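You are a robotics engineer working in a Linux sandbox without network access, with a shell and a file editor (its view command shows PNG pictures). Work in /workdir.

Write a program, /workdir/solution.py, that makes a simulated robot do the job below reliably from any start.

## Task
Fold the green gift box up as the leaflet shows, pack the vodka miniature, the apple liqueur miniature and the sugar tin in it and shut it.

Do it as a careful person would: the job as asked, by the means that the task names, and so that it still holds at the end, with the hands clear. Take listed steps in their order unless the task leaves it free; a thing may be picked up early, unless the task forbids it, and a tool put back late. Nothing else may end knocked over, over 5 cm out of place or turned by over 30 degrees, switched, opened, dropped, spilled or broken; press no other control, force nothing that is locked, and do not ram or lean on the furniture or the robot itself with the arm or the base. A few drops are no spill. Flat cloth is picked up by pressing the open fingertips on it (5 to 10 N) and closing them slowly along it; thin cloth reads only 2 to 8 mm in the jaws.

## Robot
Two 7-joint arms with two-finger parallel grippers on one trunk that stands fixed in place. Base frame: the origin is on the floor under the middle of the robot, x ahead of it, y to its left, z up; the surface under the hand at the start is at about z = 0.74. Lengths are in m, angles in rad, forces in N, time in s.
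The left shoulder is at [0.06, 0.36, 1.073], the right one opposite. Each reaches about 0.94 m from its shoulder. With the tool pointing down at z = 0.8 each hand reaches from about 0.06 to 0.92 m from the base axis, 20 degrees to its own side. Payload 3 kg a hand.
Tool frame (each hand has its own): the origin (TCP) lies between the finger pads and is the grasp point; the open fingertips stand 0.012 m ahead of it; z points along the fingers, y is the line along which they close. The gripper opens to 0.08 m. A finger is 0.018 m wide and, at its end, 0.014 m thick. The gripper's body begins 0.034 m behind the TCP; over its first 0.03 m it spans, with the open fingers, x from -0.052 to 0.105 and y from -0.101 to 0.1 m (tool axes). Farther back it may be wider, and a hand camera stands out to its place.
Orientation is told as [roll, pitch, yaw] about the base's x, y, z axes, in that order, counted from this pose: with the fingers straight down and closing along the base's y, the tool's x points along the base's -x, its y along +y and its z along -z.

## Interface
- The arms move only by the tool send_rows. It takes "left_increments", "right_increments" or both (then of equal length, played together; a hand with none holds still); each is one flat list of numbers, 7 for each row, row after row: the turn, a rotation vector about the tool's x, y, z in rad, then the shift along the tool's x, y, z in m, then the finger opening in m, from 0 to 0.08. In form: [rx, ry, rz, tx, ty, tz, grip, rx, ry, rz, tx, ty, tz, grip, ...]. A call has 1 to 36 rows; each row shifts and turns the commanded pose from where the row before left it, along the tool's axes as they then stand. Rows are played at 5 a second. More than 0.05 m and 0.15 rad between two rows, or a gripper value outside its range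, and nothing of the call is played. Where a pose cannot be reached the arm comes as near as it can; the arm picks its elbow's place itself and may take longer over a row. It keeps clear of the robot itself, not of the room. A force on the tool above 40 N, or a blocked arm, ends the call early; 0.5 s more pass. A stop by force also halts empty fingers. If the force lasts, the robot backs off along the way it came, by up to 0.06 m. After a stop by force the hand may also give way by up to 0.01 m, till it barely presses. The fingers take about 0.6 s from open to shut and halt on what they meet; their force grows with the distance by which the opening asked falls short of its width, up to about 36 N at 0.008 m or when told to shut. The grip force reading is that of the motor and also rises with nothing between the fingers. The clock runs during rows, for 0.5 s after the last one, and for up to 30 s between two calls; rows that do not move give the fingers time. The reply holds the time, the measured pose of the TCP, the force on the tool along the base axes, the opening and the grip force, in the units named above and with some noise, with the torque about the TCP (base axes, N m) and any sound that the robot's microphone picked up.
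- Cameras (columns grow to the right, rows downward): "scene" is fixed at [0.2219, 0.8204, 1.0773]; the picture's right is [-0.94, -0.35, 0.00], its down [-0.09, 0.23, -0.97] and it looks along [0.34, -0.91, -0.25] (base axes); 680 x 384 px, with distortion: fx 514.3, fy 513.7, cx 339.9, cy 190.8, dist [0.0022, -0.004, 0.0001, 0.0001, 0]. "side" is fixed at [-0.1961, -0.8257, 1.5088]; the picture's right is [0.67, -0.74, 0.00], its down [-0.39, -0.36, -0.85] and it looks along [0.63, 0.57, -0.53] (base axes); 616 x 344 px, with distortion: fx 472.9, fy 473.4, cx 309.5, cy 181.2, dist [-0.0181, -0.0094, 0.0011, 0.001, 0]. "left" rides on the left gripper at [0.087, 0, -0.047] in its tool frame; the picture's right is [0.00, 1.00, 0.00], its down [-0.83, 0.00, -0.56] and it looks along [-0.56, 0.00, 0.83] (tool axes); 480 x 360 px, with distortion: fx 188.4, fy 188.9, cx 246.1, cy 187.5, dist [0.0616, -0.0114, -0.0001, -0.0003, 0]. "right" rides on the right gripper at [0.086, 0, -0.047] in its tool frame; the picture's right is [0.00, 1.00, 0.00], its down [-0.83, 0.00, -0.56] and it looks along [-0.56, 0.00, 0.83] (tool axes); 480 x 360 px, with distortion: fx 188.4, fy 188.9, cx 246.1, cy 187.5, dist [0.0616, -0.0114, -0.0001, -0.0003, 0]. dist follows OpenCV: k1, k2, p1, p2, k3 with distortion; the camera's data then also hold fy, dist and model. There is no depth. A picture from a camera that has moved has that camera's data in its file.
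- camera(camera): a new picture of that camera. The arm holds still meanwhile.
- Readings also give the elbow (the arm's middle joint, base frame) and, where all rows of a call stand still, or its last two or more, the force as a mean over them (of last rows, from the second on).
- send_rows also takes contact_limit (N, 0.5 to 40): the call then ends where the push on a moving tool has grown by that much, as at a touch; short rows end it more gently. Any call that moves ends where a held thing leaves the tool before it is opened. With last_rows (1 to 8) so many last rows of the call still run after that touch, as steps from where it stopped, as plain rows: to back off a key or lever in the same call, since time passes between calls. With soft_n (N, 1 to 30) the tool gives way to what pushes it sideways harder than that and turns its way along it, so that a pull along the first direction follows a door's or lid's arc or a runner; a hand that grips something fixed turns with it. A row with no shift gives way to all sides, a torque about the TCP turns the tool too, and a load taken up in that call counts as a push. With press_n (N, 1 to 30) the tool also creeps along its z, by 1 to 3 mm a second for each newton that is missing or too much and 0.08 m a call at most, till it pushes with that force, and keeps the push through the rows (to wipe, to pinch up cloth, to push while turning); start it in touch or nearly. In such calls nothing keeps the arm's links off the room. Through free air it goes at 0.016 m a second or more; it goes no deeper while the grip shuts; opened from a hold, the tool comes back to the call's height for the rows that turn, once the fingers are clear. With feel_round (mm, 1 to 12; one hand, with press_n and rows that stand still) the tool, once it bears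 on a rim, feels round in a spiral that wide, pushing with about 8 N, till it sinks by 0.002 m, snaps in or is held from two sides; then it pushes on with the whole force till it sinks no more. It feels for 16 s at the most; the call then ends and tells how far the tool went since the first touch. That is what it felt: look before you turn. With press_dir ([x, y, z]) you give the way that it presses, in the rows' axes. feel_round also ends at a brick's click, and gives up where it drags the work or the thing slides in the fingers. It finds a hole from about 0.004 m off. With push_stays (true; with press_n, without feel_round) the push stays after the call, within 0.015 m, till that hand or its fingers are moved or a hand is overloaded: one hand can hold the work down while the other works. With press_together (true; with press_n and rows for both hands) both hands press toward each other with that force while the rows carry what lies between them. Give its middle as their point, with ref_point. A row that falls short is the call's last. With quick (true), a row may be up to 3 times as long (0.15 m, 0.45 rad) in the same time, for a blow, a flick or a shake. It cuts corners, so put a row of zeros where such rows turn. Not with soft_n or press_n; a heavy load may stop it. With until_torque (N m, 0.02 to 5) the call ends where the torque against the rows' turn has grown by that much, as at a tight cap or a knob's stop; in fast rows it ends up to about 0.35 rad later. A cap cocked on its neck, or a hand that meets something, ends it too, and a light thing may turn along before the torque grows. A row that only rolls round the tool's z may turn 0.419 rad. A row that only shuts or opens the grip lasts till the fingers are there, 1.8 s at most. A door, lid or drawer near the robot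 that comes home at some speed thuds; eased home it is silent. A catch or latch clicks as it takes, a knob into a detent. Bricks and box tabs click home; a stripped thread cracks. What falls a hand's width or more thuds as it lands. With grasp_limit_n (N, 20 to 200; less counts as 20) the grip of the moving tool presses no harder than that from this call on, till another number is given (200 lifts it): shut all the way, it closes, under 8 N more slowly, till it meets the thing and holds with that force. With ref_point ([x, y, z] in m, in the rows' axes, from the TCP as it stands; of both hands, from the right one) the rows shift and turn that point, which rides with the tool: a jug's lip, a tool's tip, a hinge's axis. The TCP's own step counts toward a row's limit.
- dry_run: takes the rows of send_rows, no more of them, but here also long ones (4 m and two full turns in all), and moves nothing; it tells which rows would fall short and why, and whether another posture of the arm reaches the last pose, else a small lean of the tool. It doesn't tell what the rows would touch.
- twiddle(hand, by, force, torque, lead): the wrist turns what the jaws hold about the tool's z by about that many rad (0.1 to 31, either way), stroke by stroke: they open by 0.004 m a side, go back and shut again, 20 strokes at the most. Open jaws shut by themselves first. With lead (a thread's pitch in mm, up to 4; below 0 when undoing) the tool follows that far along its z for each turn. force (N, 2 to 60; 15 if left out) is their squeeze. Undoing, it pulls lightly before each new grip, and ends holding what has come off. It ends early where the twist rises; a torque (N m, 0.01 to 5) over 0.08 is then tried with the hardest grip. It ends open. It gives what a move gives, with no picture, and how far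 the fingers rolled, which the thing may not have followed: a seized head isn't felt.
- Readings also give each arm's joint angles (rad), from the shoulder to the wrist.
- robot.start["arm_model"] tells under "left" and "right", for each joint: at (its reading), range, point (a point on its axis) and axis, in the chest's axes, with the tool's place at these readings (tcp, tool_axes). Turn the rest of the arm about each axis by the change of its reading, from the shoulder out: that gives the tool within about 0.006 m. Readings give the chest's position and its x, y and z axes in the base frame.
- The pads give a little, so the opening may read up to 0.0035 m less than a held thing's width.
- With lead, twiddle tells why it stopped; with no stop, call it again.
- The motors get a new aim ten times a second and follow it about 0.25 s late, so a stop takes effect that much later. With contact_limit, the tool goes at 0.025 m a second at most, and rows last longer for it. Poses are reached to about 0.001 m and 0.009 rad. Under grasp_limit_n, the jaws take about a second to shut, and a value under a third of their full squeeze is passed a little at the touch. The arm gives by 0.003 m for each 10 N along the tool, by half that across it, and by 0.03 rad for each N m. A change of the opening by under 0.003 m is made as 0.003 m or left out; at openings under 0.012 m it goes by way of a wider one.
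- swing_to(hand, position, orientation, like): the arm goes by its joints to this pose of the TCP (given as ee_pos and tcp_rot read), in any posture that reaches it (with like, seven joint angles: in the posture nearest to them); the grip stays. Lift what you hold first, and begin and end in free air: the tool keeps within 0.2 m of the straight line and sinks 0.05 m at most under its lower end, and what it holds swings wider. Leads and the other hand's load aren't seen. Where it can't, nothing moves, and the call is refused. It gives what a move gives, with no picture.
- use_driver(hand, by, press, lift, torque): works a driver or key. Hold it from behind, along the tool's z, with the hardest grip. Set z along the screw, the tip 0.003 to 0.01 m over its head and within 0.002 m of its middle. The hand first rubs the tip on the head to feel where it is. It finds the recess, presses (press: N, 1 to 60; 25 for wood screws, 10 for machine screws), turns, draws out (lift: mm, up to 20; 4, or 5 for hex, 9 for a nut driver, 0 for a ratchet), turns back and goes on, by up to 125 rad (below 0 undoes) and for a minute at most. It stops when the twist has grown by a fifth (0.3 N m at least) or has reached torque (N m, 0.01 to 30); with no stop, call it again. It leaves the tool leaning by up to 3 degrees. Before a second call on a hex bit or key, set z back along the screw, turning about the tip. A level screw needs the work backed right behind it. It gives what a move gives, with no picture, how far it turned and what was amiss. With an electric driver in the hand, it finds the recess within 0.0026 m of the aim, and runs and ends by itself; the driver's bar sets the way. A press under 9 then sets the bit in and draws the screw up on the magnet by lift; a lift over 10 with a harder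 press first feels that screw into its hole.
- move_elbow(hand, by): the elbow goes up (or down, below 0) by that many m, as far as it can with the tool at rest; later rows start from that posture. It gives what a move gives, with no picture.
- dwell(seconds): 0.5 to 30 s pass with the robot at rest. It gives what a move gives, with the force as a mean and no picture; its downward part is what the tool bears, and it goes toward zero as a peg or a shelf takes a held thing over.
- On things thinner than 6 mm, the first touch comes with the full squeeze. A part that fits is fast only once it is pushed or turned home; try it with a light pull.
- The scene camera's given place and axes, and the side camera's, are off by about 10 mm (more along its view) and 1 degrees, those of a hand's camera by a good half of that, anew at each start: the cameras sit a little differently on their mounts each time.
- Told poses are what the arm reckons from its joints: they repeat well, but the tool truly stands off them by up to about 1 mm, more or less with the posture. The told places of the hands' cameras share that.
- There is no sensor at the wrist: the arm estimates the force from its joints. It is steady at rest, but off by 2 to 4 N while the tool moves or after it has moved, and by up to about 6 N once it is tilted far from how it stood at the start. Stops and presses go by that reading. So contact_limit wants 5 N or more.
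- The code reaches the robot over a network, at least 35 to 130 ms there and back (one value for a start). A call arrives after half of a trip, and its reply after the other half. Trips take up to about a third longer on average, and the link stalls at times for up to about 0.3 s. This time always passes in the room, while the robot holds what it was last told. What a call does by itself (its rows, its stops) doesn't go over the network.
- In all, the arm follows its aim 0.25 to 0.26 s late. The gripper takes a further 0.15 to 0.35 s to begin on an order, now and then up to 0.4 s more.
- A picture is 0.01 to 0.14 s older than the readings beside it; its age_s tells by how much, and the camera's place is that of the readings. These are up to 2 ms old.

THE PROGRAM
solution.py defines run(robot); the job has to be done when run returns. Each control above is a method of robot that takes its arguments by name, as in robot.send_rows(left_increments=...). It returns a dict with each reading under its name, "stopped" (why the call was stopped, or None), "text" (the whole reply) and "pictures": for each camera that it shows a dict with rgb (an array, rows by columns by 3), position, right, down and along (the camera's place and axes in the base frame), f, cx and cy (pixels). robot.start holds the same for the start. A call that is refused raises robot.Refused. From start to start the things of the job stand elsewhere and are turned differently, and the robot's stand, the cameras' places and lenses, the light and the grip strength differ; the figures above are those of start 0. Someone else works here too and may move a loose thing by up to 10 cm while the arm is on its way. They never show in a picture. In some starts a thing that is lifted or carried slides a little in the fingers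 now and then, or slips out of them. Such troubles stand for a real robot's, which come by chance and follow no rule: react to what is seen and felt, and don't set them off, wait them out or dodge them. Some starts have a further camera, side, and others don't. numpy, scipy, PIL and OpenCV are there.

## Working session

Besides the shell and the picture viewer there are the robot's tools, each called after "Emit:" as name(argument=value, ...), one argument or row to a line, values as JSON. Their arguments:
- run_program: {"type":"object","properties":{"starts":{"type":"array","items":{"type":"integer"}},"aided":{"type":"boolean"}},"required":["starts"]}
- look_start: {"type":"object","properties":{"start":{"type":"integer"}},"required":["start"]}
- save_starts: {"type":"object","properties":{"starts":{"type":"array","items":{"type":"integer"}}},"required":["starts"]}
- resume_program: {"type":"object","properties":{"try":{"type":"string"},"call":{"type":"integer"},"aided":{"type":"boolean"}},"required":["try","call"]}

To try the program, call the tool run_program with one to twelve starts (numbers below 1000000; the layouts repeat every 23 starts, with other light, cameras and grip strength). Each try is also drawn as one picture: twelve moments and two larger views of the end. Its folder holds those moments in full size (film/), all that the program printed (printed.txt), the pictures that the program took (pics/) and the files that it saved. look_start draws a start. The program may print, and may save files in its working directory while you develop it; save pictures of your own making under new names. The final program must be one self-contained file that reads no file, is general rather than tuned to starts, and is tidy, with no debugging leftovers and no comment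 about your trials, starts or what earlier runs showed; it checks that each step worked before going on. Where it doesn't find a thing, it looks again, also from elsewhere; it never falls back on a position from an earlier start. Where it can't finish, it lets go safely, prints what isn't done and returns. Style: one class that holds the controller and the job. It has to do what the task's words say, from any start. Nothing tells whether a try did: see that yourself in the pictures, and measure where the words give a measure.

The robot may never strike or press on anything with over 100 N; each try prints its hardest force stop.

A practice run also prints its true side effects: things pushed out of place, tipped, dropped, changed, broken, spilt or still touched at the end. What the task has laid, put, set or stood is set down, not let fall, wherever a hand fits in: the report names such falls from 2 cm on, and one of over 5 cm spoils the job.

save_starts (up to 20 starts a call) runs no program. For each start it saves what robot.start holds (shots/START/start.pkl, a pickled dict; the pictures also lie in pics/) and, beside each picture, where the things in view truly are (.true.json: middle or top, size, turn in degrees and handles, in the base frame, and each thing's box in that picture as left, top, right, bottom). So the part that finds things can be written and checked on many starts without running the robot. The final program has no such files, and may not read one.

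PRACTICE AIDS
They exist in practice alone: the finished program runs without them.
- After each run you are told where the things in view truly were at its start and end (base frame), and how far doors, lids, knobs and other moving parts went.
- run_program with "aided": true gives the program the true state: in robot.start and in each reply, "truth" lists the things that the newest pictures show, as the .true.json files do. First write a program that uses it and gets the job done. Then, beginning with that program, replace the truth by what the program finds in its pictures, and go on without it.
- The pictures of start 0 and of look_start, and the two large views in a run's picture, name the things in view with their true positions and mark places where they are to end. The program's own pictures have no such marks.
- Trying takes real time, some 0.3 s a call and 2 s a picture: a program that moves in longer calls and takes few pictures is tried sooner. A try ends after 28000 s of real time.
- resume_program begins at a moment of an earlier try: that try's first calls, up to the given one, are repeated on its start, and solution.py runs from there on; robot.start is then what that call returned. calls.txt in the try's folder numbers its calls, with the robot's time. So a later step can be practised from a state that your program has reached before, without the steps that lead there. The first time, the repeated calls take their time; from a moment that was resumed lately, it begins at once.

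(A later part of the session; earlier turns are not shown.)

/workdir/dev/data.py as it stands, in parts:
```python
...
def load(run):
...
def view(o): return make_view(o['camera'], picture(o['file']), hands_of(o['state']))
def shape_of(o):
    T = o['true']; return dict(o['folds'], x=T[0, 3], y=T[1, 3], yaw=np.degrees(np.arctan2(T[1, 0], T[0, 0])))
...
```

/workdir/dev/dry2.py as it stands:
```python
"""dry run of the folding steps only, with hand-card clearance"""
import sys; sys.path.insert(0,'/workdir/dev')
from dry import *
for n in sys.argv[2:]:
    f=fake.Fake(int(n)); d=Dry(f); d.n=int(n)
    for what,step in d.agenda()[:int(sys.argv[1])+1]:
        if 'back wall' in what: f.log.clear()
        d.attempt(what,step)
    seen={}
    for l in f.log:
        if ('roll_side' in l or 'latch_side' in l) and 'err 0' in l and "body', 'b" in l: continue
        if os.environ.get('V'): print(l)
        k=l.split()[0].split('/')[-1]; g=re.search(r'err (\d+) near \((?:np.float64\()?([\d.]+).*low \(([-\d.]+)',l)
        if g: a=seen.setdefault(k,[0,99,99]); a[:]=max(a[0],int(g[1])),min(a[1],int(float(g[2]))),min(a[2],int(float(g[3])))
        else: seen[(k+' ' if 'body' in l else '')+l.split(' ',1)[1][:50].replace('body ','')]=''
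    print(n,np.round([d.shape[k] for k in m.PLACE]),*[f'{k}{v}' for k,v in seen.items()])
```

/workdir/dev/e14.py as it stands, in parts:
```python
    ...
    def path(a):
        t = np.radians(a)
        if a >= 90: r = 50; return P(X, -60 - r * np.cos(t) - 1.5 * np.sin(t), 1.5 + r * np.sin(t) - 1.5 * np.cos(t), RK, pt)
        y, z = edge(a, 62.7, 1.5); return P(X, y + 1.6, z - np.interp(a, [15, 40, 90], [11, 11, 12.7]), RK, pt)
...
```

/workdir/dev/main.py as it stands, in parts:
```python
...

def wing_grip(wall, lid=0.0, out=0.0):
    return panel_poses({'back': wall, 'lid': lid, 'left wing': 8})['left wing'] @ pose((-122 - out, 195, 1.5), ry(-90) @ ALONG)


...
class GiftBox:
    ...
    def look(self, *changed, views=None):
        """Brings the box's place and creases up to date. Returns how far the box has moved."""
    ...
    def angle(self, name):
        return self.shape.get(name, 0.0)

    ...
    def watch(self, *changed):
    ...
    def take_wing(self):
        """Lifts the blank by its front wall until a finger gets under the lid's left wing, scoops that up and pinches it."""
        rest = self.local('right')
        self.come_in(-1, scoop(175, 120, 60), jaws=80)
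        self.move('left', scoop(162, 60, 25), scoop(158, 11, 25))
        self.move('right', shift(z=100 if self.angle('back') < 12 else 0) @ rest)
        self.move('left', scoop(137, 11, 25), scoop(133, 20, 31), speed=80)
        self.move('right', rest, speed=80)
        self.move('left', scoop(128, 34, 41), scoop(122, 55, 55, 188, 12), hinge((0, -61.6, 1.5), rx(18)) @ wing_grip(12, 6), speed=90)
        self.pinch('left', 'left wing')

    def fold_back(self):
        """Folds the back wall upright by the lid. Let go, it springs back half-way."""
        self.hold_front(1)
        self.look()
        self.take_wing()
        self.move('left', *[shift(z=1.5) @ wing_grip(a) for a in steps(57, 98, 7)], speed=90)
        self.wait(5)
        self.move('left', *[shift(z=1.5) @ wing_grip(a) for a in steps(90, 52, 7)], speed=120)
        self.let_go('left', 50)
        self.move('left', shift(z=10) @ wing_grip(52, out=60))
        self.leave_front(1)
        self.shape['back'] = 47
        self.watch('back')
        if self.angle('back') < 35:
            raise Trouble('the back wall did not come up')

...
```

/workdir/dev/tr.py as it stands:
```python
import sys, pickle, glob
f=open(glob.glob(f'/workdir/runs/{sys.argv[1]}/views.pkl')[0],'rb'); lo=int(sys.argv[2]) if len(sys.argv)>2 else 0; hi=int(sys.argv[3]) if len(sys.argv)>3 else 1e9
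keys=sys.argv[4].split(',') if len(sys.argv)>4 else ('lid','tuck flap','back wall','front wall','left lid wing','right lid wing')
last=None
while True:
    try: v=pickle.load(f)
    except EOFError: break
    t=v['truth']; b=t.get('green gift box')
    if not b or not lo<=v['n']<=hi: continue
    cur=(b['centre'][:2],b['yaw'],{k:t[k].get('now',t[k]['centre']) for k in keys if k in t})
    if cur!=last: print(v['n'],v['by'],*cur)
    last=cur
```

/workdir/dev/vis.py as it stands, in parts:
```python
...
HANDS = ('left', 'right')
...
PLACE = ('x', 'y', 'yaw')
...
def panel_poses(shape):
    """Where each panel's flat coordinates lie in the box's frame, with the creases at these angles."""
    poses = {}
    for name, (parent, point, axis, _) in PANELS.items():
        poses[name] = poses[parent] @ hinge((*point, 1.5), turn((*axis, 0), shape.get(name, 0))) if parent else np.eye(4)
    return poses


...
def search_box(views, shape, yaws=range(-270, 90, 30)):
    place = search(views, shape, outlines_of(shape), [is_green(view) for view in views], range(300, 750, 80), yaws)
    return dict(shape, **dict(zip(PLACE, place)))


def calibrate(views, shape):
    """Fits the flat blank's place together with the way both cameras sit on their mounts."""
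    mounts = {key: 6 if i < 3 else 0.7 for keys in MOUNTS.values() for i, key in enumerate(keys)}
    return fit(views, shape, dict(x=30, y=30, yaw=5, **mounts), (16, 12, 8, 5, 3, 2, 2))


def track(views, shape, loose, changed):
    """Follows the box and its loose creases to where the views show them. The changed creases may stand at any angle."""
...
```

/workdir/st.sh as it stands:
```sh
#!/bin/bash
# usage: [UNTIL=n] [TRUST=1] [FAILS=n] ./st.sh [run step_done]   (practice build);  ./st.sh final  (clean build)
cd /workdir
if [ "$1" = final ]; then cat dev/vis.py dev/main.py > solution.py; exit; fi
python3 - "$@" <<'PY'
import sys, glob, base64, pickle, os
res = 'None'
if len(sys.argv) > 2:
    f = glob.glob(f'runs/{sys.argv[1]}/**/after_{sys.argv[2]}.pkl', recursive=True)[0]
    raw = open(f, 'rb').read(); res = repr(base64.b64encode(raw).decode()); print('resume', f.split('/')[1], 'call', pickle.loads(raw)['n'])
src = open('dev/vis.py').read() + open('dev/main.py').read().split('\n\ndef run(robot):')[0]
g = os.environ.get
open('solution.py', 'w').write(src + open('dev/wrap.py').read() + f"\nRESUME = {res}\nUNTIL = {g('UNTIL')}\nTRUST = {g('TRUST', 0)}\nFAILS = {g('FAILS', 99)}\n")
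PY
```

```bash
cd /workdir && cat dev/lookeval.py; cat dev/data.py; for r in 301 310 299 316; do echo == $r; python3 dev/tr.py 090_start$r 60 330 'back wall,lid,left lid wing' | cut -c1-150; done
```

```text
"""python3 dev/lookeval.py 'glob' ... : redo calibration and all looks offline; error statistics against the truth"""
import sys, os; os.environ['OMP_NUM_THREADS']=os.environ['OPENBLAS_NUM_THREADS']='1'; sys.path.insert(0,'/workdir/dev')
from data import *
import vis, multiprocessing as mp, collections
cv2.setNumThreads(1)
def one(run):
    O=load(run); cal=[view(o) for o in O if o['by'].startswith('survey') and 'seek' not in o['by']][:10]
    s=calibrate(cal, search_box(cal[:4],{})).shape; mount={k:v for k,v in s.items() if k not in PLACE}; out=[]
    for a,b in zip(O,O[1:]):
        if b['n']==a['n']+1 and (a['camera'],b['camera'])==HANDS and b['by'].endswith('look') and 'true' in b:
            r=track([view(a),view(b)],{**b['shape'],**mount},b['loose']+[k for k in b['changed'] if k not in b['loose']],b['changed'])
            t=shape_of(b); fresh={mine(k) for k,v in b['truth'].items() if v['at']>=b['n']-1}
            d=(inverse(b['true'])@on_table(*(r.shape[k] for k in PLACE)))
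            out.append((run,b['n'],b['by'].split('/')[0],r.share,(d[0,3],d[1,3],yaw_of(d)),{k:(t[k],r.shape.get(k,0)-t[k]) for k in b['changed'] if k in fresh}))
    return out
runs=sorted(os.path.basename(r) for g in sys.argv[1:] for r in glob.glob('/workdir/runs/'+g))
R=mp.Pool(2).map(one,runs,1); pickle.dump(R,open('/tmp/lookeval.pkl','wb')); A=sum(R,[])
np.set_printoptions(precision=1,suppress=True)
print('bias per run', *[f"{r[0][0].split('start')[1]}:{np.median([o[4] for o in r],0)[:2]}" for r in R if r])
D=np.array([o[4] for o in A]); print(len(A),'looks rms',np.sqrt((D**2).mean(0)).round(2).tolist(),'max',np.abs(D).max(0),'share mean %.2f min %.2f'%(np.mean([o[3] for o in A]),min(o[3] for o in A)))
E=collections.defaultdict(list)
for o in A:
    for k,(t,e) in o[5].items(): E[k.replace('left ','').replace('right ','')+('+' if t>35 else '-')].append(e)
print(*[f'{k} n{len(v)} {np.mean(v):+.1f}~{np.std(v):.1f} max{np.abs(v).max():.0f};' for k,v in sorted(E.items())])
for o in A:
    bad={k:(t,round(float(e))) for k,(t,e) in o[5].items() if abs(e)>(15 if k.split()[-1] in ('top','inner') else 10)}
    if bad or o[3]<0.5 or np.abs(o[4][:2]).max()>3.5: print(*o[:3],round(o[3],2),np.array(o[4]),bad)
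import sys, glob, json, pickle, cv2, numpy as np
sys.path.insert(0, '/workdir/dev')
from vis import *
def mine(k):
    for a, b in (('front wall', 'front'), ('back wall', 'back'), ('tuck flap', 'tuck'), ('outer wall', 'wall'), ('wall top', 'top'), ('inner wall', 'inner'), ('lid wing', 'wing')): k = k.replace(a, b)
    return k
def true_box(t):
    b = t['green gift box']; c = np.array(b['centre']); yaw = b['yaw']; num = []
    for k, off in (('tuck flap', 90), ('lid', 90), ('back wall', 90), ('left inner wall', 180), ('right inner wall', 0), ('left wall top', 180), ('right wall top', 0), ('left outer wall', 180), ('right outer wall', 0), ('front wall', -90)):
        if k in t and 'pivot' in t[k] and t[k].get('at') == b.get('at'):
            v = np.array(t[k]['pivot']) - c
            d = (np.degrees(np.arctan2(v[1], v[0])) - off - yaw + 180) % 360 - 180
            if abs(d) < 1 and np.linalg.norm(v) > 0.1: num.append(d)
    if num: yaw += np.mean(num)
    return pose([c[0] * 1e3, c[1] * 1e3, TABLE], rz(yaw))
def picture(f):
    p = {k: np.array(v) if isinstance(v, list) else v for k, v in json.load(open(f[:-4] + '.json')).items()}
    p['rgb'] = cv2.imread(f)[..., ::-1].copy(); return p
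def load(run):
    d = glob.glob(f'/workdir/runs/{run}')[0]; out = []
    with open(glob.glob(d + '/**/views.pkl', recursive=True)[0], 'rb') as f:
        while True:
            try: out.append(pickle.load(f))
            except EOFError: break
    fs = [f for f in sorted(glob.glob(d + '/pics/*.png'), key=lambda f: int(f.split('/')[-1].split('_')[0])) if '/000_' not in f][-len(out):]
    for o, f in zip(out, fs):
        assert o['camera'] in f.split('/')[-1]
        o['file'] = f
        if 'green gift box' in o['truth']: o['true'] = true_box(o['truth']); o['folds'] = {mine(k): v['now'] for k, v in o['truth'].items() if 'now' in v}
    return out
def hands_of(st):
    return {h: (pose(np.array(st[h + '_ee_pos']) * 1e3, Rotation.from_euler('xyz', st[h + '_tcp_rot']).as_matrix() @ DOWN), st[h + '_grip_width'] * 1e3) for h in HANDS}
def view(o): return make_view(o['camera'], picture(o['file']), hands_of(o['state']))
def shape_of(o):
    T = o['true']; return dict(o['folds'], x=T[0, 3], y=T[1, 3], yaw=np.degrees(np.arctan2(T[1, 0], T[0, 0])))
def draw(v, shape, z=2):
    im = cv2.resize(np.clip(v['rgb'][..., ::-1], 0, 255).astype('u1'), None, fx=z, fy=z, interpolation=cv2.INTER_CUBIC)
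    panel, local, pixel, normal, backed, size = edges_in(v, shape)
    if not len(panel): return im
    off, clear = find_edges(v, pixel, normal, backed, 2)
    for p, n, b, o, c in zip(pixel, normal, backed, off, clear):
        q = (p + .5) * z - .5; good = c > .3 and abs(o) < 1.5
        cv2.line(im, tuple((q * 16).astype(int)), tuple(((q + 3 * n) * 16).astype(int)), ((0, 255, 255) if not b else (255, 255, 0)) if good else ((0, 0, 255) if not b else (255, 0, 255)), 1, cv2.LINE_AA, 4)
    return im
import os
RUN58 = (26, 43, 42, 11, 5, 46, 39, 44)
ITEMS = {'vodka': 'vodka miniature', 'apple': 'apple liqueur miniature', 'tin': 'sugar tin'}
def mounts(run):
    f = f'/tmp/mounts_{run}.pkl'
    if os.path.exists(f): return pickle.load(open(f, 'rb'))
    O = load(run); V = [view(o) for o in O if o['tag'] in ('over', 'cal')]
    s = search_box(V[:2], {})
    doubt = dict(x=30, y=30, yaw=5, **{k: (6 if i < 3 else 0.7) for h in HANDS for i, k in enumerate(MOUNTS[h])})
    s, share, sd = fit(V, s, doubt, (16, 12, 8, 5, 3, 2, 2))
    t = shape_of(O[4]); print(run, round(share, 2), [round(float(wrap(s[k] - t[k])), 2) for k in PLACE], [np.round([s[k] for k in MOUNTS[h]], 1) for h in HANDS])
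    pickle.dump(s, open(f, 'wb')); return s
== 301
66 raise_back/watch/look [0.476, -0.002] -87.0 {'back wall': -0.0, 'lid': 0.0, 'left lid wing': 0.1}
102 fold_back/watch/look [0.476, -0.002] -86.0 {'back wall': 0.0, 'lid': 0.0, 'left lid wing': 0.1}
114 hold_front/hover/look [0.476, -0.002] -86.0 {'back wall': 43.8, 'lid': 0.0, 'left lid wing': 0.1}
118 fold_ears/look [0.476, -0.002] -86.0 {'back wall': 43.6, 'lid': 0.0, 'left lid wing': 0.1}
124 fold_ears/crease/look [0.476, -0.002] -86.0 {'back wall': 42.1, 'lid': 0.0, 'left lid wing': 0.1}
130 fold_ears/crease/look [0.476, -0.002] -86.0 {'back wall': 41.3, 'lid': 0.0, 'left lid wing': 0.1}
160 fold_ears/crease/look [0.476, -0.002] -86.0 {'back wall': 41.4, 'lid': 0.0, 'left lid wing': 0.1}
168 fold_ears/start_side/look [0.476, -0.002] -86.0 {'back wall': 41.0, 'lid': 0.0, 'left lid wing': 0.1}
182 hold_front/hover/look [0.476, -0.002] -86.0 {'back wall': 41.1, 'lid': 0.0, 'left lid wing': 0.1}
196 roll_right_side/hold_back/look [0.476, -0.002] -86.0 {'back wall': 86.6, 'lid': 0.0, 'left lid wing': 1.3}
225 roll_left_side/watch/look [0.479, -0.003] -84.0 {'back wall': 86.6, 'lid': 0.0, 'left lid wing': 1.3}
229 hold_front/hover/look [0.479, -0.003] -84.0 {'back wall': 87.7, 'lid': 3.8, 'left lid wing': 1.3}
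233 close_side/roll_left_side/look [0.481, -0.002] -83.0 {'back wall': 87.7, 'lid': 3.9, 'left lid wing': 1.3}
241 roll_left_side/start_side/look [0.48, -0.003] -83.0 {'back wall': 86.7, 'lid': 3.9, 'left lid wing': 1.3}
== 310
60 raise_back/watch/look [0.398, 0.199] -93.0 {'back wall': -0.0, 'lid': 0.0, 'left lid wing': 1.4}
67 raise_back/fold_back/look [0.398, 0.198] -93.0 {'back wall': -0.0, 'lid': 0.0, 'left lid wing': 1.4}
105 hold_front/hover/look [0.398, 0.198] -93.0 {'back wall': 45.2, 'lid': 0.0, 'left lid wing': 1.4}
109 fold_ears/look [0.398, 0.198] -93.0 {'back wall': 44.7, 'lid': 0.0, 'left lid wing': 1.4}
115 fold_ears/crease/look [0.398, 0.198] -93.0 {'back wall': 42.6, 'lid': 0.0, 'left lid wing': 1.4}
121 fold_ears/crease/look [0.398, 0.198] -93.0 {'back wall': 40.9, 'lid': 0.0, 'left lid wing': 1.4}
122 fold_ears/crease/look [0.398, 0.198] -93.0 {'back wall': 41.0, 'lid': 0.0, 'left lid wing': 1.4}
139 fold_ears/look [0.399, 0.198] -93.0 {'back wall': 40.9, 'lid': 0.0, 'left lid wing': 1.4}
145 fold_ears/crease/look [0.398, 0.198] -93.0 {'back wall': 41.5, 'lid': 0.0, 'left lid wing': 1.4}
146 fold_ears/crease/look [0.398, 0.198] -92.0 {'back wall': 41.5, 'lid': 0.0, 'left lid wing': 1.4}
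151 fold_ears/crease/look [0.398, 0.198] -93.0 {'back wall': 42.5, 'lid': 0.0, 'left lid wing': 1.4}
159 fold_ears/start_side/look [0.398, 0.199] -93.0 {'back wall': 42.0, 'lid': 0.0, 'left lid wing': 1.4}
160 fold_ears/start_side/look [0.398, 0.198] -93.0 {'back wall': 42.0, 'lid': 0.0, 'left lid wing': 1.4}
171 raise_back/watch/look [0.398, 0.198] -93.0 {'back wall': 42.0, 'lid': 0.0, 'left lid wing': 1.3}
179 close_side/roll_right_side/look [0.399, 0.198] -93.0 {'back wall': 41.9, 'lid': 0.0, 'left lid wing': 1.3}
189 roll_right_side/hold_back/look [0.398, 0.198] -92.0 {'back wall': 83.0, 'lid': 0.0, 'left lid wing': 1.3}
192 roll_right_side/hold_back/look [0.397, 0.197] -92.0 {'back wall': 90.0, 'lid': 0.0, 'left lid wing': 1.3}
221 roll_left_side/watch/look [0.397, 0.196] -92.0 {'back wall': 90.0, 'lid': 0.0, 'left lid wing': 0.9}
225 hold_front/hover/look [0.397, 0.196] -92.0 {'back wall': 90.2, 'lid': 2.6, 'left lid wing': 0.9}
229 close_side/roll_left_side/look [0.398, 0.196] -92.0 {'back wall': 90.1, 'lid': 2.7, 'left lid wing': 0.9}
237 roll_left_side/start_side/look [0.398, 0.196] -92.0 {'back wall': 87.8, 'lid': 2.7, 'left lid wing': 0.9}
== 299
61 lay_out/drag_to/look [0.552, 0.118] -132.0 {'back wall': -0.0, 'lid': 0.0, 'left lid wing': 0.1}
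67 lay_out/drag_to/look [0.536, 0.118] -116.0 {'back wall': -0.0, 'lid': 0.0, 'left lid wing': 0.1}
73 lay_out/drag_to/look [0.52, 0.114] -96.0 {'back wall': -0.0, 'lid': 0.0, 'left lid wing': 0.1}
79 lay_out/drag_to/look [0.517, 0.114] -93.0 {'back wall': -0.0, 'lid': 0.0, 'left lid wing': 0.1}
99 raise_front/look [0.521, 0.114] -95.0 {'back wall': -0.0, 'lid': 0.0, 'left lid wing': 0.1}
107 raise_front/crease/look [0.522, 0.115] -95.0 {'back wall': -0.0, 'lid': 0.0, 'left lid wing': 0.1}
123 raise_back/fold_back/look [0.522, 0.115] -94.0 {'back wall': 0.0, 'lid': 0.0, 'left lid wing': 0.1}
151 fold_back/watch/look [0.522, 0.114] -94.0 {'back wall': 0.0, 'lid': 0.0, 'left lid wing': 0.1}
159 raise_back/watch/look [0.522, 0.114] -94.0 {'back wall': 0.0, 'lid': 0.0, 'left lid wing': 1.4}
163 hold_front/hover/look [0.522, 0.114] -94.0 {'back wall': 45.5, 'lid': 0.0, 'left lid wing': 1.4}
167 fold_ears/look [0.523, 0.114] -94.0 {'back wall': 45.1, 'lid': 0.0, 'left lid wing': 1.4}
173 fold_ears/crease/look [0.522, 0.115] -94.0 {'back wall': 43.2, 'lid': 0.0, 'left lid wing': 1.4}
179 fold_ears/crease/look [0.522, 0.115] -94.0 {'back wall': 41.8, 'lid': 0.0, 'left lid wing': 1.4}
193 hold_front/hover/look [0.522, 0.115] -94.0 {'back wall': 41.9, 'lid': 0.0, 'left lid wing': 1.4}
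197 fold_ears/look [0.523, 0.115] -94.0 {'back wall': 41.8, 'lid': 0.0, 'left lid wing': 1.4}
203 fold_ears/crease/look [0.523, 0.115] -94.0 {'back wall': 42.2, 'lid': 0.0, 'left lid wing': 1.4}
209 fold_ears/crease/look [0.523, 0.115] -94.0 {'back wall': 42.8, 'lid': 0.0, 'left lid wing': 1.4}
217 fold_ears/start_side/look [0.523, 0.115] -94.0 {'back wall': 42.4, 'lid': 0.0, 'left lid wing': 1.4}
227 raise_back/watch/look [0.523, 0.115] -94.0 {'back wall': 42.4, 'lid': 0.0, 'left lid wing': 1.3}
235 close_side/roll_right_side/look [0.524, 0.115] -94.0 {'back wall': 42.3, 'lid': 0.0, 'left lid wing': 1.3}
245 roll_right_side/hold_back/look [0.524, 0.115] -94.0 {'back wall': 88.0, 'lid': 0.9, 'left lid wing': 1.3}
274 roll_left_side/watch/look [0.529, 0.112] -91.0 {'back wall': 88.0, 'lid': 0.9, 'left lid wing': 1.3}
278 hold_front/hover/look [0.529, 0.112] -91.0 {'back wall': 88.1, 'lid': 1.0, 'left lid wing': 1.3}
282 close_side/roll_left_side/look [0.53, 0.112] -91.0 {'back wall': 88.1, 'lid': 1.0, 'left lid wing': 1.3}
290 roll_left_side/start_side/look [0.529, 0.113] -91.0 {'back wall': 86.6, 'lid': 1.0, 'left lid wing': 1.3}
291 roll_left_side/start_side/look [0.529, 0.112] -91.0 {'back wall': 86.6, 'lid': 1.0, 'left lid wing': 1.3}
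== 316
66 raise_back/watch/look [0.415, 0.12] -91.0 {'back wall': -0.0, 'lid': 0.0, 'left lid wing': 0.1}
74 raise_back/fold_back/look [0.416, 0.12] -90.0 {'back wall': -0.0, 'lid': 0.0, 'left lid wing': 0.1}
102 fold_back/watch/look [0.416, 0.12] -91.0 {'back wall': -0.0, 'lid': 0.0, 'left lid wing': 1.3}
114 hold_front/hover/look [0.416, 0.12] -91.0 {'back wall': 44.9, 'lid': 0.0, 'left lid wing': 1.3}
118 fold_ears/look [0.416, 0.12] -91.0 {'back wall': 44.6, 'lid': 0.0, 'left lid wing': 1.3}
124 fold_ears/crease/look [0.416, 0.12] -90.0 {'back wall': 43.3, 'lid': 0.0, 'left lid wing': 1.3}
130 fold_ears/crease/look [0.415, 0.12] -90.0 {'back wall': 41.6, 'lid': 0.0, 'left lid wing': 1.3}
140 raise_back/watch/look [0.415, 0.12] -90.0 {'back wall': 41.6, 'lid': 0.0, 'left lid wing': 1.2}
148 fold_ears/look [0.416, 0.12] -91.0 {'back wall': 41.6, 'lid': 0.0, 'left lid wing': 1.2}
154 fold_ears/crease/look [0.415, 0.12] -91.0 {'back wall': 42.1, 'lid': 0.0, 'left lid wing': 1.2}
160 fold_ears/crease/look [0.415, 0.12] -90.0 {'back wall': 42.4, 'lid': 0.0, 'left lid wing': 1.2}
168 fold_ears/start_side/look [0.415, 0.12] -90.0 {'back wall': 42.1, 'lid': 0.0, 'left lid wing': 1.2}
196 roll_right_side/hold_back/look [0.415, 0.12] -90.0 {'back wall': 87.5, 'lid': 2.2, 'left lid wing': 1.2}
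225 roll_left_side/watch/look [0.418, 0.12] -89.0 {'back wall': 87.5, 'lid': 2.2, 'left lid wing': 1.2}
229 hold_front/hover/look [0.418, 0.12] -89.0 {'back wall': 88.6, 'lid': 2.3, 'left lid wing': 1.2}
233 close_side/roll_left_side/look [0.419, 0.12] -88.0 {'back wall': 88.6, 'lid': 2.4, 'left lid wing': 1.2}
241 roll_left_side/start_side/look [0.418, 0.12] -88.0 {'back wall': 87.2, 'lid': 2.4, 'left lid wing': 1.2}
```

```bash
cd /workdir && cat > /tmp/lidtest.py <<'E'
import sys, os; os.environ['OMP_NUM_THREADS']=os.environ['OPENBLAS_NUM_THREADS']='1'; sys.path.insert(0,'/workdir/dev')
from data import *
import multiprocessing as mp
cv2.setNumThreads(1)
def one(run):
    O=load(run); cal=[view(o) for o in O if o['by'].startswith('survey') and 'seek' not in o['by']][:10]
    s=calibrate(cal, search_box(cal[:4],{})).shape; mount={k:v for k,v in s.items() if k not in PLACE}; out=[run+' true lid %.1f'%O[-1]['folds']['lid']]
    lid=None
    for a,b in zip(O,O[1:]):
        if b['n']==a['n']+1 and (a['camera'],b['camera'])==HANDS and b['by'].endswith('look') and 'true' in b:
            V=[view(a),view(b)]; loose=b['loose']+[k for k in b['changed'] if k not in b['loose']]
            if b['by'].startswith('fold_back/watch'):
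                r=track(V,{**b['shape'],**mount},loose+['lid'],(*b['changed'],'lid')); lid=r.shape['lid']; back=r.shape['back']
                out.append('  first B %.1f lid %.1f'%(back,lid))
            elif lid is not None:
                sh={**b['shape'],**mount,'lid':lid}
                if 'hold_back' not in b['by']: sh['back']=back
                r=track(V,sh,loose+['lid'],b['changed']); lid=r.shape['lid']; back=r.shape['back']
                t=shape_of(b)
                line='  %d %s B %.1f%+.1f lid %.1f'%(b['n'],b['by'],t['back'],back-t['back'],lid)
                if 'hold_back' in b['by']:
                    r2=track(V,{**b['shape'],**mount},loose+['lid'],(*b['changed'],'lid')); line+='   | direct B %+.1f lid %.1f'%(r2.shape['back']-t['back'],r2.shape['lid'])
                    out.append(line)
                elif 'crease' in b['by'] or 'left_side' in b['by']: out.append(line)
    return out
for o in mp.Pool(2).map(one,['090_start301','090_start310','090_start299','090_start316'],1): print('\n'.join(o))
E
python3 /tmp/lidtest.py
```

```text
090_start301 true lid 3.9
  first B 43.4 lid 4.4
  125 fold_ears/crease/look B 42.1-0.2 lid 3.6
  131 fold_ears/crease/look B 41.3-0.2 lid 3.7
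  155 fold_ears/crease/look B 41.3-0.6 lid 4.8
  161 fold_ears/crease/look B 41.4-0.5 lid 4.7
  197 roll_right_side/hold_back/look B 86.6+0.6 lid 3.1   | direct B +1.1 lid 2.2
  226 roll_left_side/watch/look B 86.6+1.8 lid 2.4
  234 close_side/roll_left_side/look B 87.7+1.4 lid 1.4
  242 roll_left_side/start_side/look B 86.7+2.1 lid 0.9
090_start310 true lid 2.7
  first B 45.0 lid 2.7
  116 fold_ears/crease/look B 42.6+0.4 lid 1.7
  122 fold_ears/crease/look B 41.0+0.4 lid 1.7
  146 fold_ears/crease/look B 41.5-0.8 lid 3.3
  152 fold_ears/crease/look B 42.5-0.0 lid 2.7
  190 roll_right_side/hold_back/look B 83.0+0.6 lid 1.5   | direct B +1.2 lid 0.3
  193 roll_right_side/hold_back/look B 90.0+2.9 lid -0.5   | direct B +3.3 lid -1.2
  222 roll_left_side/watch/look B 90.0+1.6 lid 0.9
  230 close_side/roll_left_side/look B 90.1+1.1 lid 1.0
  238 roll_left_side/start_side/look B 87.8+1.4 lid 0.9
090_start299 true lid 1.0
  first B 45.8 lid 0.9
  174 fold_ears/crease/look B 43.2+0.9 lid 0.1
  180 fold_ears/crease/look B 41.8+0.9 lid 0.1
  204 fold_ears/crease/look B 42.2+0.4 lid 1.0
  210 fold_ears/crease/look B 42.8+0.2 lid 0.9
  246 roll_right_side/hold_back/look B 88.0+1.3 lid -0.8   | direct B +1.6 lid -1.3
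  275 roll_left_side/watch/look B 88.0+1.6 lid -1.4
  283 close_side/roll_left_side/look B 88.1+1.8 lid -1.8
  291 roll_left_side/start_side/look B 86.6+2.5 lid -2.2
090_start316 true lid 2.4
  first B 44.6 lid 2.7
  125 fold_ears/crease/look B 43.3+0.1 lid 2.2
  131 fold_ears/crease/look B 41.6+0.3 lid 2.1
  155 fold_ears/crease/look B 42.1-1.0 lid 3.4
  161 fold_ears/crease/look B 42.4-0.9 lid 3.2
  197 roll_right_side/hold_back/look B 87.5+0.5 lid 1.3   | direct B +0.9 lid 0.2
  226 roll_left_side/watch/look B 87.5+2.5 lid 0.3
  234 close_side/roll_left_side/look B 88.6+2.0 lid -0.4
  242 roll_left_side/start_side/look B 87.2+2.3 lid -0.6
```

```bash
cd /workdir && grep -v '^#[0-9]* [a-z_/]* l \[' runs/089_start107/log.txt | cut -c1-220 | head -50; cat exp.sh; ls dev/w*.py; cat runs/089_start107/printed.txt | head -50 | cut -c1-200
```

```text
== 3 fold the back wall up
#59 LOOK fold_back/watch/look 0.87 0.5s d=[-0.4  0.1  0.3]
#63 LOOK hold_front/hover/look 0.88 0.1s d=[-0.2  0.7  0.2]
#67 LOOK fold_back/look 0.88 0.1s d=[-0.1  1.   0.4]
#69 T come_in {'F': 89.9, 'B': -0.0, 'rbe': 0.2} tilt 0 base [ 1. -1.  2.] wing [-115.  200.    1.]
#74 T come_in {'F': 90.0, 'B': -0.0, 'lw': 0.1, 'rbe': 0.2, 'lbe': 0.0} tilt 0 base [ 1. -1.  2.] wing [-136.  198.    2.]
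#76 T take_wing {'F': 90.0, 'B': -0.0, 'lid': 0.0, 'tuck': 0.0, 'lw': 0.1, 'lbe': 0.0} tilt 0 base [ 1. -1.  2.] wing [-136.  198.    2.]
#78 T take_wing {'F': 74.1, 'B': -0.0, 'lid': 0.2, 'tuck': 0.0, 'lw': 0.1, 'lbe': 0.0} tilt 16 base [ 1. -3. 84.] wing [-136.  188.   30.]
#80 T take_wing {'F': 75.3, 'B': 0.0, 'lid': 0.2, 'tuck': 0.0, 'lw': 1.3, 'lbe': 0.0} tilt 15 base [ 2. -2. 85.] wing [-133.  192.   35.]
#82 T take_wing {'F': 96.4, 'B': 0.4, 'lid': 0.2, 'tuck': 0.0, 'lw': 3.1, 'lbe': 0.0} tilt 7 base [2. 0. 9.] wing [-132.  199.   35.]
#84 T take_wing {'F': 107.5, 'B': 1.4, 'lid': 0.4, 'tuck': 0.0, 'lw': 3.2, 'lbe': 0.0} tilt 18 base [ 2. -3. 21.] wing [-135.  184.   88.]
#86 T pinch {'F': 109.6, 'B': 6.5, 'lid': 8.8, 'tuck': 0.0, 'lw': 8.3, 'lbe': 0.0} tilt 20 base [ 2. -3. 23.] wing [-134.  168.  120.]
#88 T fold_back {'F': 93.8, 'B': 84.9, 'lid': 5.1, 'tuck': 0.0, 'lw': 8.1, 'lbe': 0.0} tilt 3 base [ 1. -3.  4.] wing [-136.   51.  143.]
#91 T fold_back {'F': 92.7, 'B': 47.7, 'lid': 1.6, 'tuck': 0.0, 'lw': 8.2, 'rbe': 0.2, 'lbe': 0.0} tilt 3 base [ 1. -1.  4.] wing [-135.  142.  118.]
#94 T fold_back {'F': 90.1, 'B': 40.6, 'lw': 1.4, 'lbe': 0.0} tilt 0 base [ 1. -1.  2.] wing [-136.  163.   93.]
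#106 LOOK fold_back/watch/look 0.81 0.5s d=[0.7 0.6 0.2]
== 4 fold the right ears in
#114 LOOK fold_ears/watch/look 0.79 1.0s d=[0.6 0.8 0.2] rfe=-14.2-0.3 rbe=0.2-0.7
#118 LOOK hold_front/hover/look 0.83 0.1s d=[0.2 0.8 0.3]
#122 LOOK fold_ears/look 0.84 0.1s d=[0.2 1.  0.3]
#128 LOOK fold_ears/crease/look 0.84 0.5s d=[0.1 0.4 0.2] rfe=85.4-0.3
#130 T overbend_back_ear {'F': 90.0, 'rbe': 0.7} tilt 0 base [-1.  1.  2.] wing [-135.  164.   93.]
#132 T overbend_back_ear {'F': 89.7, 'B': 41.5, 'lid': 2.1, 'rbe': 147.3} tilt 0 base [ 0. -0.  2.] wing [-135.  164.   93.]
#135 T overbend_back_ear {'F': 89.6, 'B': 37.7, 'lbe': 0.0} tilt 0 base [ 0. -0.  2.] wing [-135.  164.   93.]
#137 LOOK fold_ears/crease/look 0.86 0.8s d=[0.1 0.6 0.2] B=37.7+1.5
#145 LOOK fold_ears/start_side/look 0.85 0.9s d=[-0.   0.4  0.2] ro=26.7-0.7 rt=6.0+5.6 ri=5.1-5.1
== 5 fold the left ears in
#155 LOOK fold_ears/watch/look 0.84 0.9s d=[0.2 0.  0.4] lfe=-14.1+0.4 lbe=0.0-0.9 rt=6.0+5.6 ri=5.1-5.1
#159 LOOK hold_front/hover/look 0.86 0.1s d=[0.3 0.4 0.4] rt=6.0+7.8 ri=5.1-5.1
#163 LOOK fold_ears/look 0.84 0.1s d=[-0.   0.1  0.4] rt=6.0+8.0 ri=5.1-5.1
#169 LOOK fold_ears/crease/look 0.85 0.4s d=[0.8 0.1 0.5] lfe=84.8+1.7 rt=6.0+8.1 ri=5.1-5.1
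#171 T overbend_back_ear {'F': 89.9, 'lw': 1.3, 'rbe': 86.3, 'lbe': 0.2} tilt 0 base [ 1. -1.  2.] wing [-135.  168.   88.]
#173 T overbend_back_ear {'F': 89.8, 'B': 42.1, 'lid': 2.0, 'lw': 1.3, 'lbe': 146.9} tilt 0 base [ 1. -1.  2.] wing [-136.  161.   96.]
#176 T overbend_back_ear {'F': 89.7, 'B': 37.3, 'rbe': 86.3} tilt 0 base [ 0. -1.  2.] wing [-136.  161.   96.]
#178 LOOK fold_ears/crease/look 0.87 0.8s d=[0.9 1.1 0.5] B=37.3+1.3 rt=6.0+8.2 ri=5.0-5.0
#!/bin/bash
# usage: ./exp.sh RUN STEP file.py : practice build whose run() is replaced by the experiment in file.py (gets c = Dev with state loaded)
./st.sh $1 $2
cat >> solution.py <<'PY'
def run(robot):
    c = Dev(robot); st = pickle.loads(base64.b64decode(RESUME)); st.pop('_done'); c.__dict__.update(st); c.fails = 0
    c.aim = {h: c.measured(h) for h in HANDS}; c.jaws = {h: 0.0 if c.width(h) < 4 else round(c.width(h)) for h in HANDS}
    experiment(c)
PY
cat $3 >> solution.py
dev/w0.py
dev/w1.py
dev/w2.py
dev/why.py
dev/wrap.py
dev/wrap_v3.py
clock 364.9
```

```bash
cd /workdir && cat dev/ed.py && python3 - <<'E'
s=open('dev/main.py').read()
def rep(a,b):
    global s
    assert s.count(a)==1,(a,s.count(a)); s=s.replace(a,b)
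rep("""def wing_grip(wall, lid=0.0, out=0.0):
    return panel_poses({'back': wall, 'lid': lid, 'left wing': 8})""","""def wing_grip(wall, out=0.0):
    return panel_poses({'back': wall, 'lid': -3, 'left wing': 8})""")
rep("wing_grip(12, 6)","wing_grip(16.5)")
rep("wing_grip(52, out=60)","wing_grip(52, 60)")
rep("""        self.watch('back')
        if self.angle('back') < 35:""","""        self.watch('back')
        self.look('back', 'lid')
        if self.angle('back') < 35:""")
open('dev/main.py','w').write(s)
E
grep -n wing_grip dev/*.py | grep -v solution_ | cut -c1-160; ./st.sh; python3 -c "import solution"; python3 dev/dry2.py 3 0 2 11 17 2>&1 | tail
```

```text
class Ed:
    def __init__(s, f): s.f = '/workdir/dev/' + f; s.s = open(s.f).read()
    def __enter__(s): return s
    def __exit__(s, t, *a):
        if t is None: open(s.f, 'w').write(s.s)
    def rep(s, a, b, n=1):
        assert s.s.count(a) == n, (s.s.count(a), a); s.s = s.s.replace(a, b)
    def cut(s, a, b, new):
        assert s.s.count(a) == 1, a
        i = s.s.index(a); j = s.s.index(b, i + 1) if b else len(s.s); s.s = s.s[:i] + new + s.s[j:]
dev/main.py:29:def wing_grip(wall, out=0.0):
dev/main.py:435:        self.move('left', scoop(128, 34, 41), scoop(122, 55, 55, 188, 12), hinge((0, -61.6, 1.5), rx(18)) @ wing_grip(16.5), speed=90)
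dev/main.py:443:        self.move('left', *[shift(z=1.5) @ wing_grip(a) for a in steps(57, 98, 7)], speed=90)
dev/main.py:445:        self.move('left', *[shift(z=1.5) @ wing_grip(a) for a in steps(90, 52, 7)], speed=120)
dev/main.py:447:        self.move('left', shift(z=10) @ wing_grip(52, 60))
0 [518. 112. -93.]
2 [470.  -2. -87.]
11 [390. 202. -93.] dev61 l [-23 -27  -8]
17 [422. 110. -90.] dev62 l [-23 -27   3]
```

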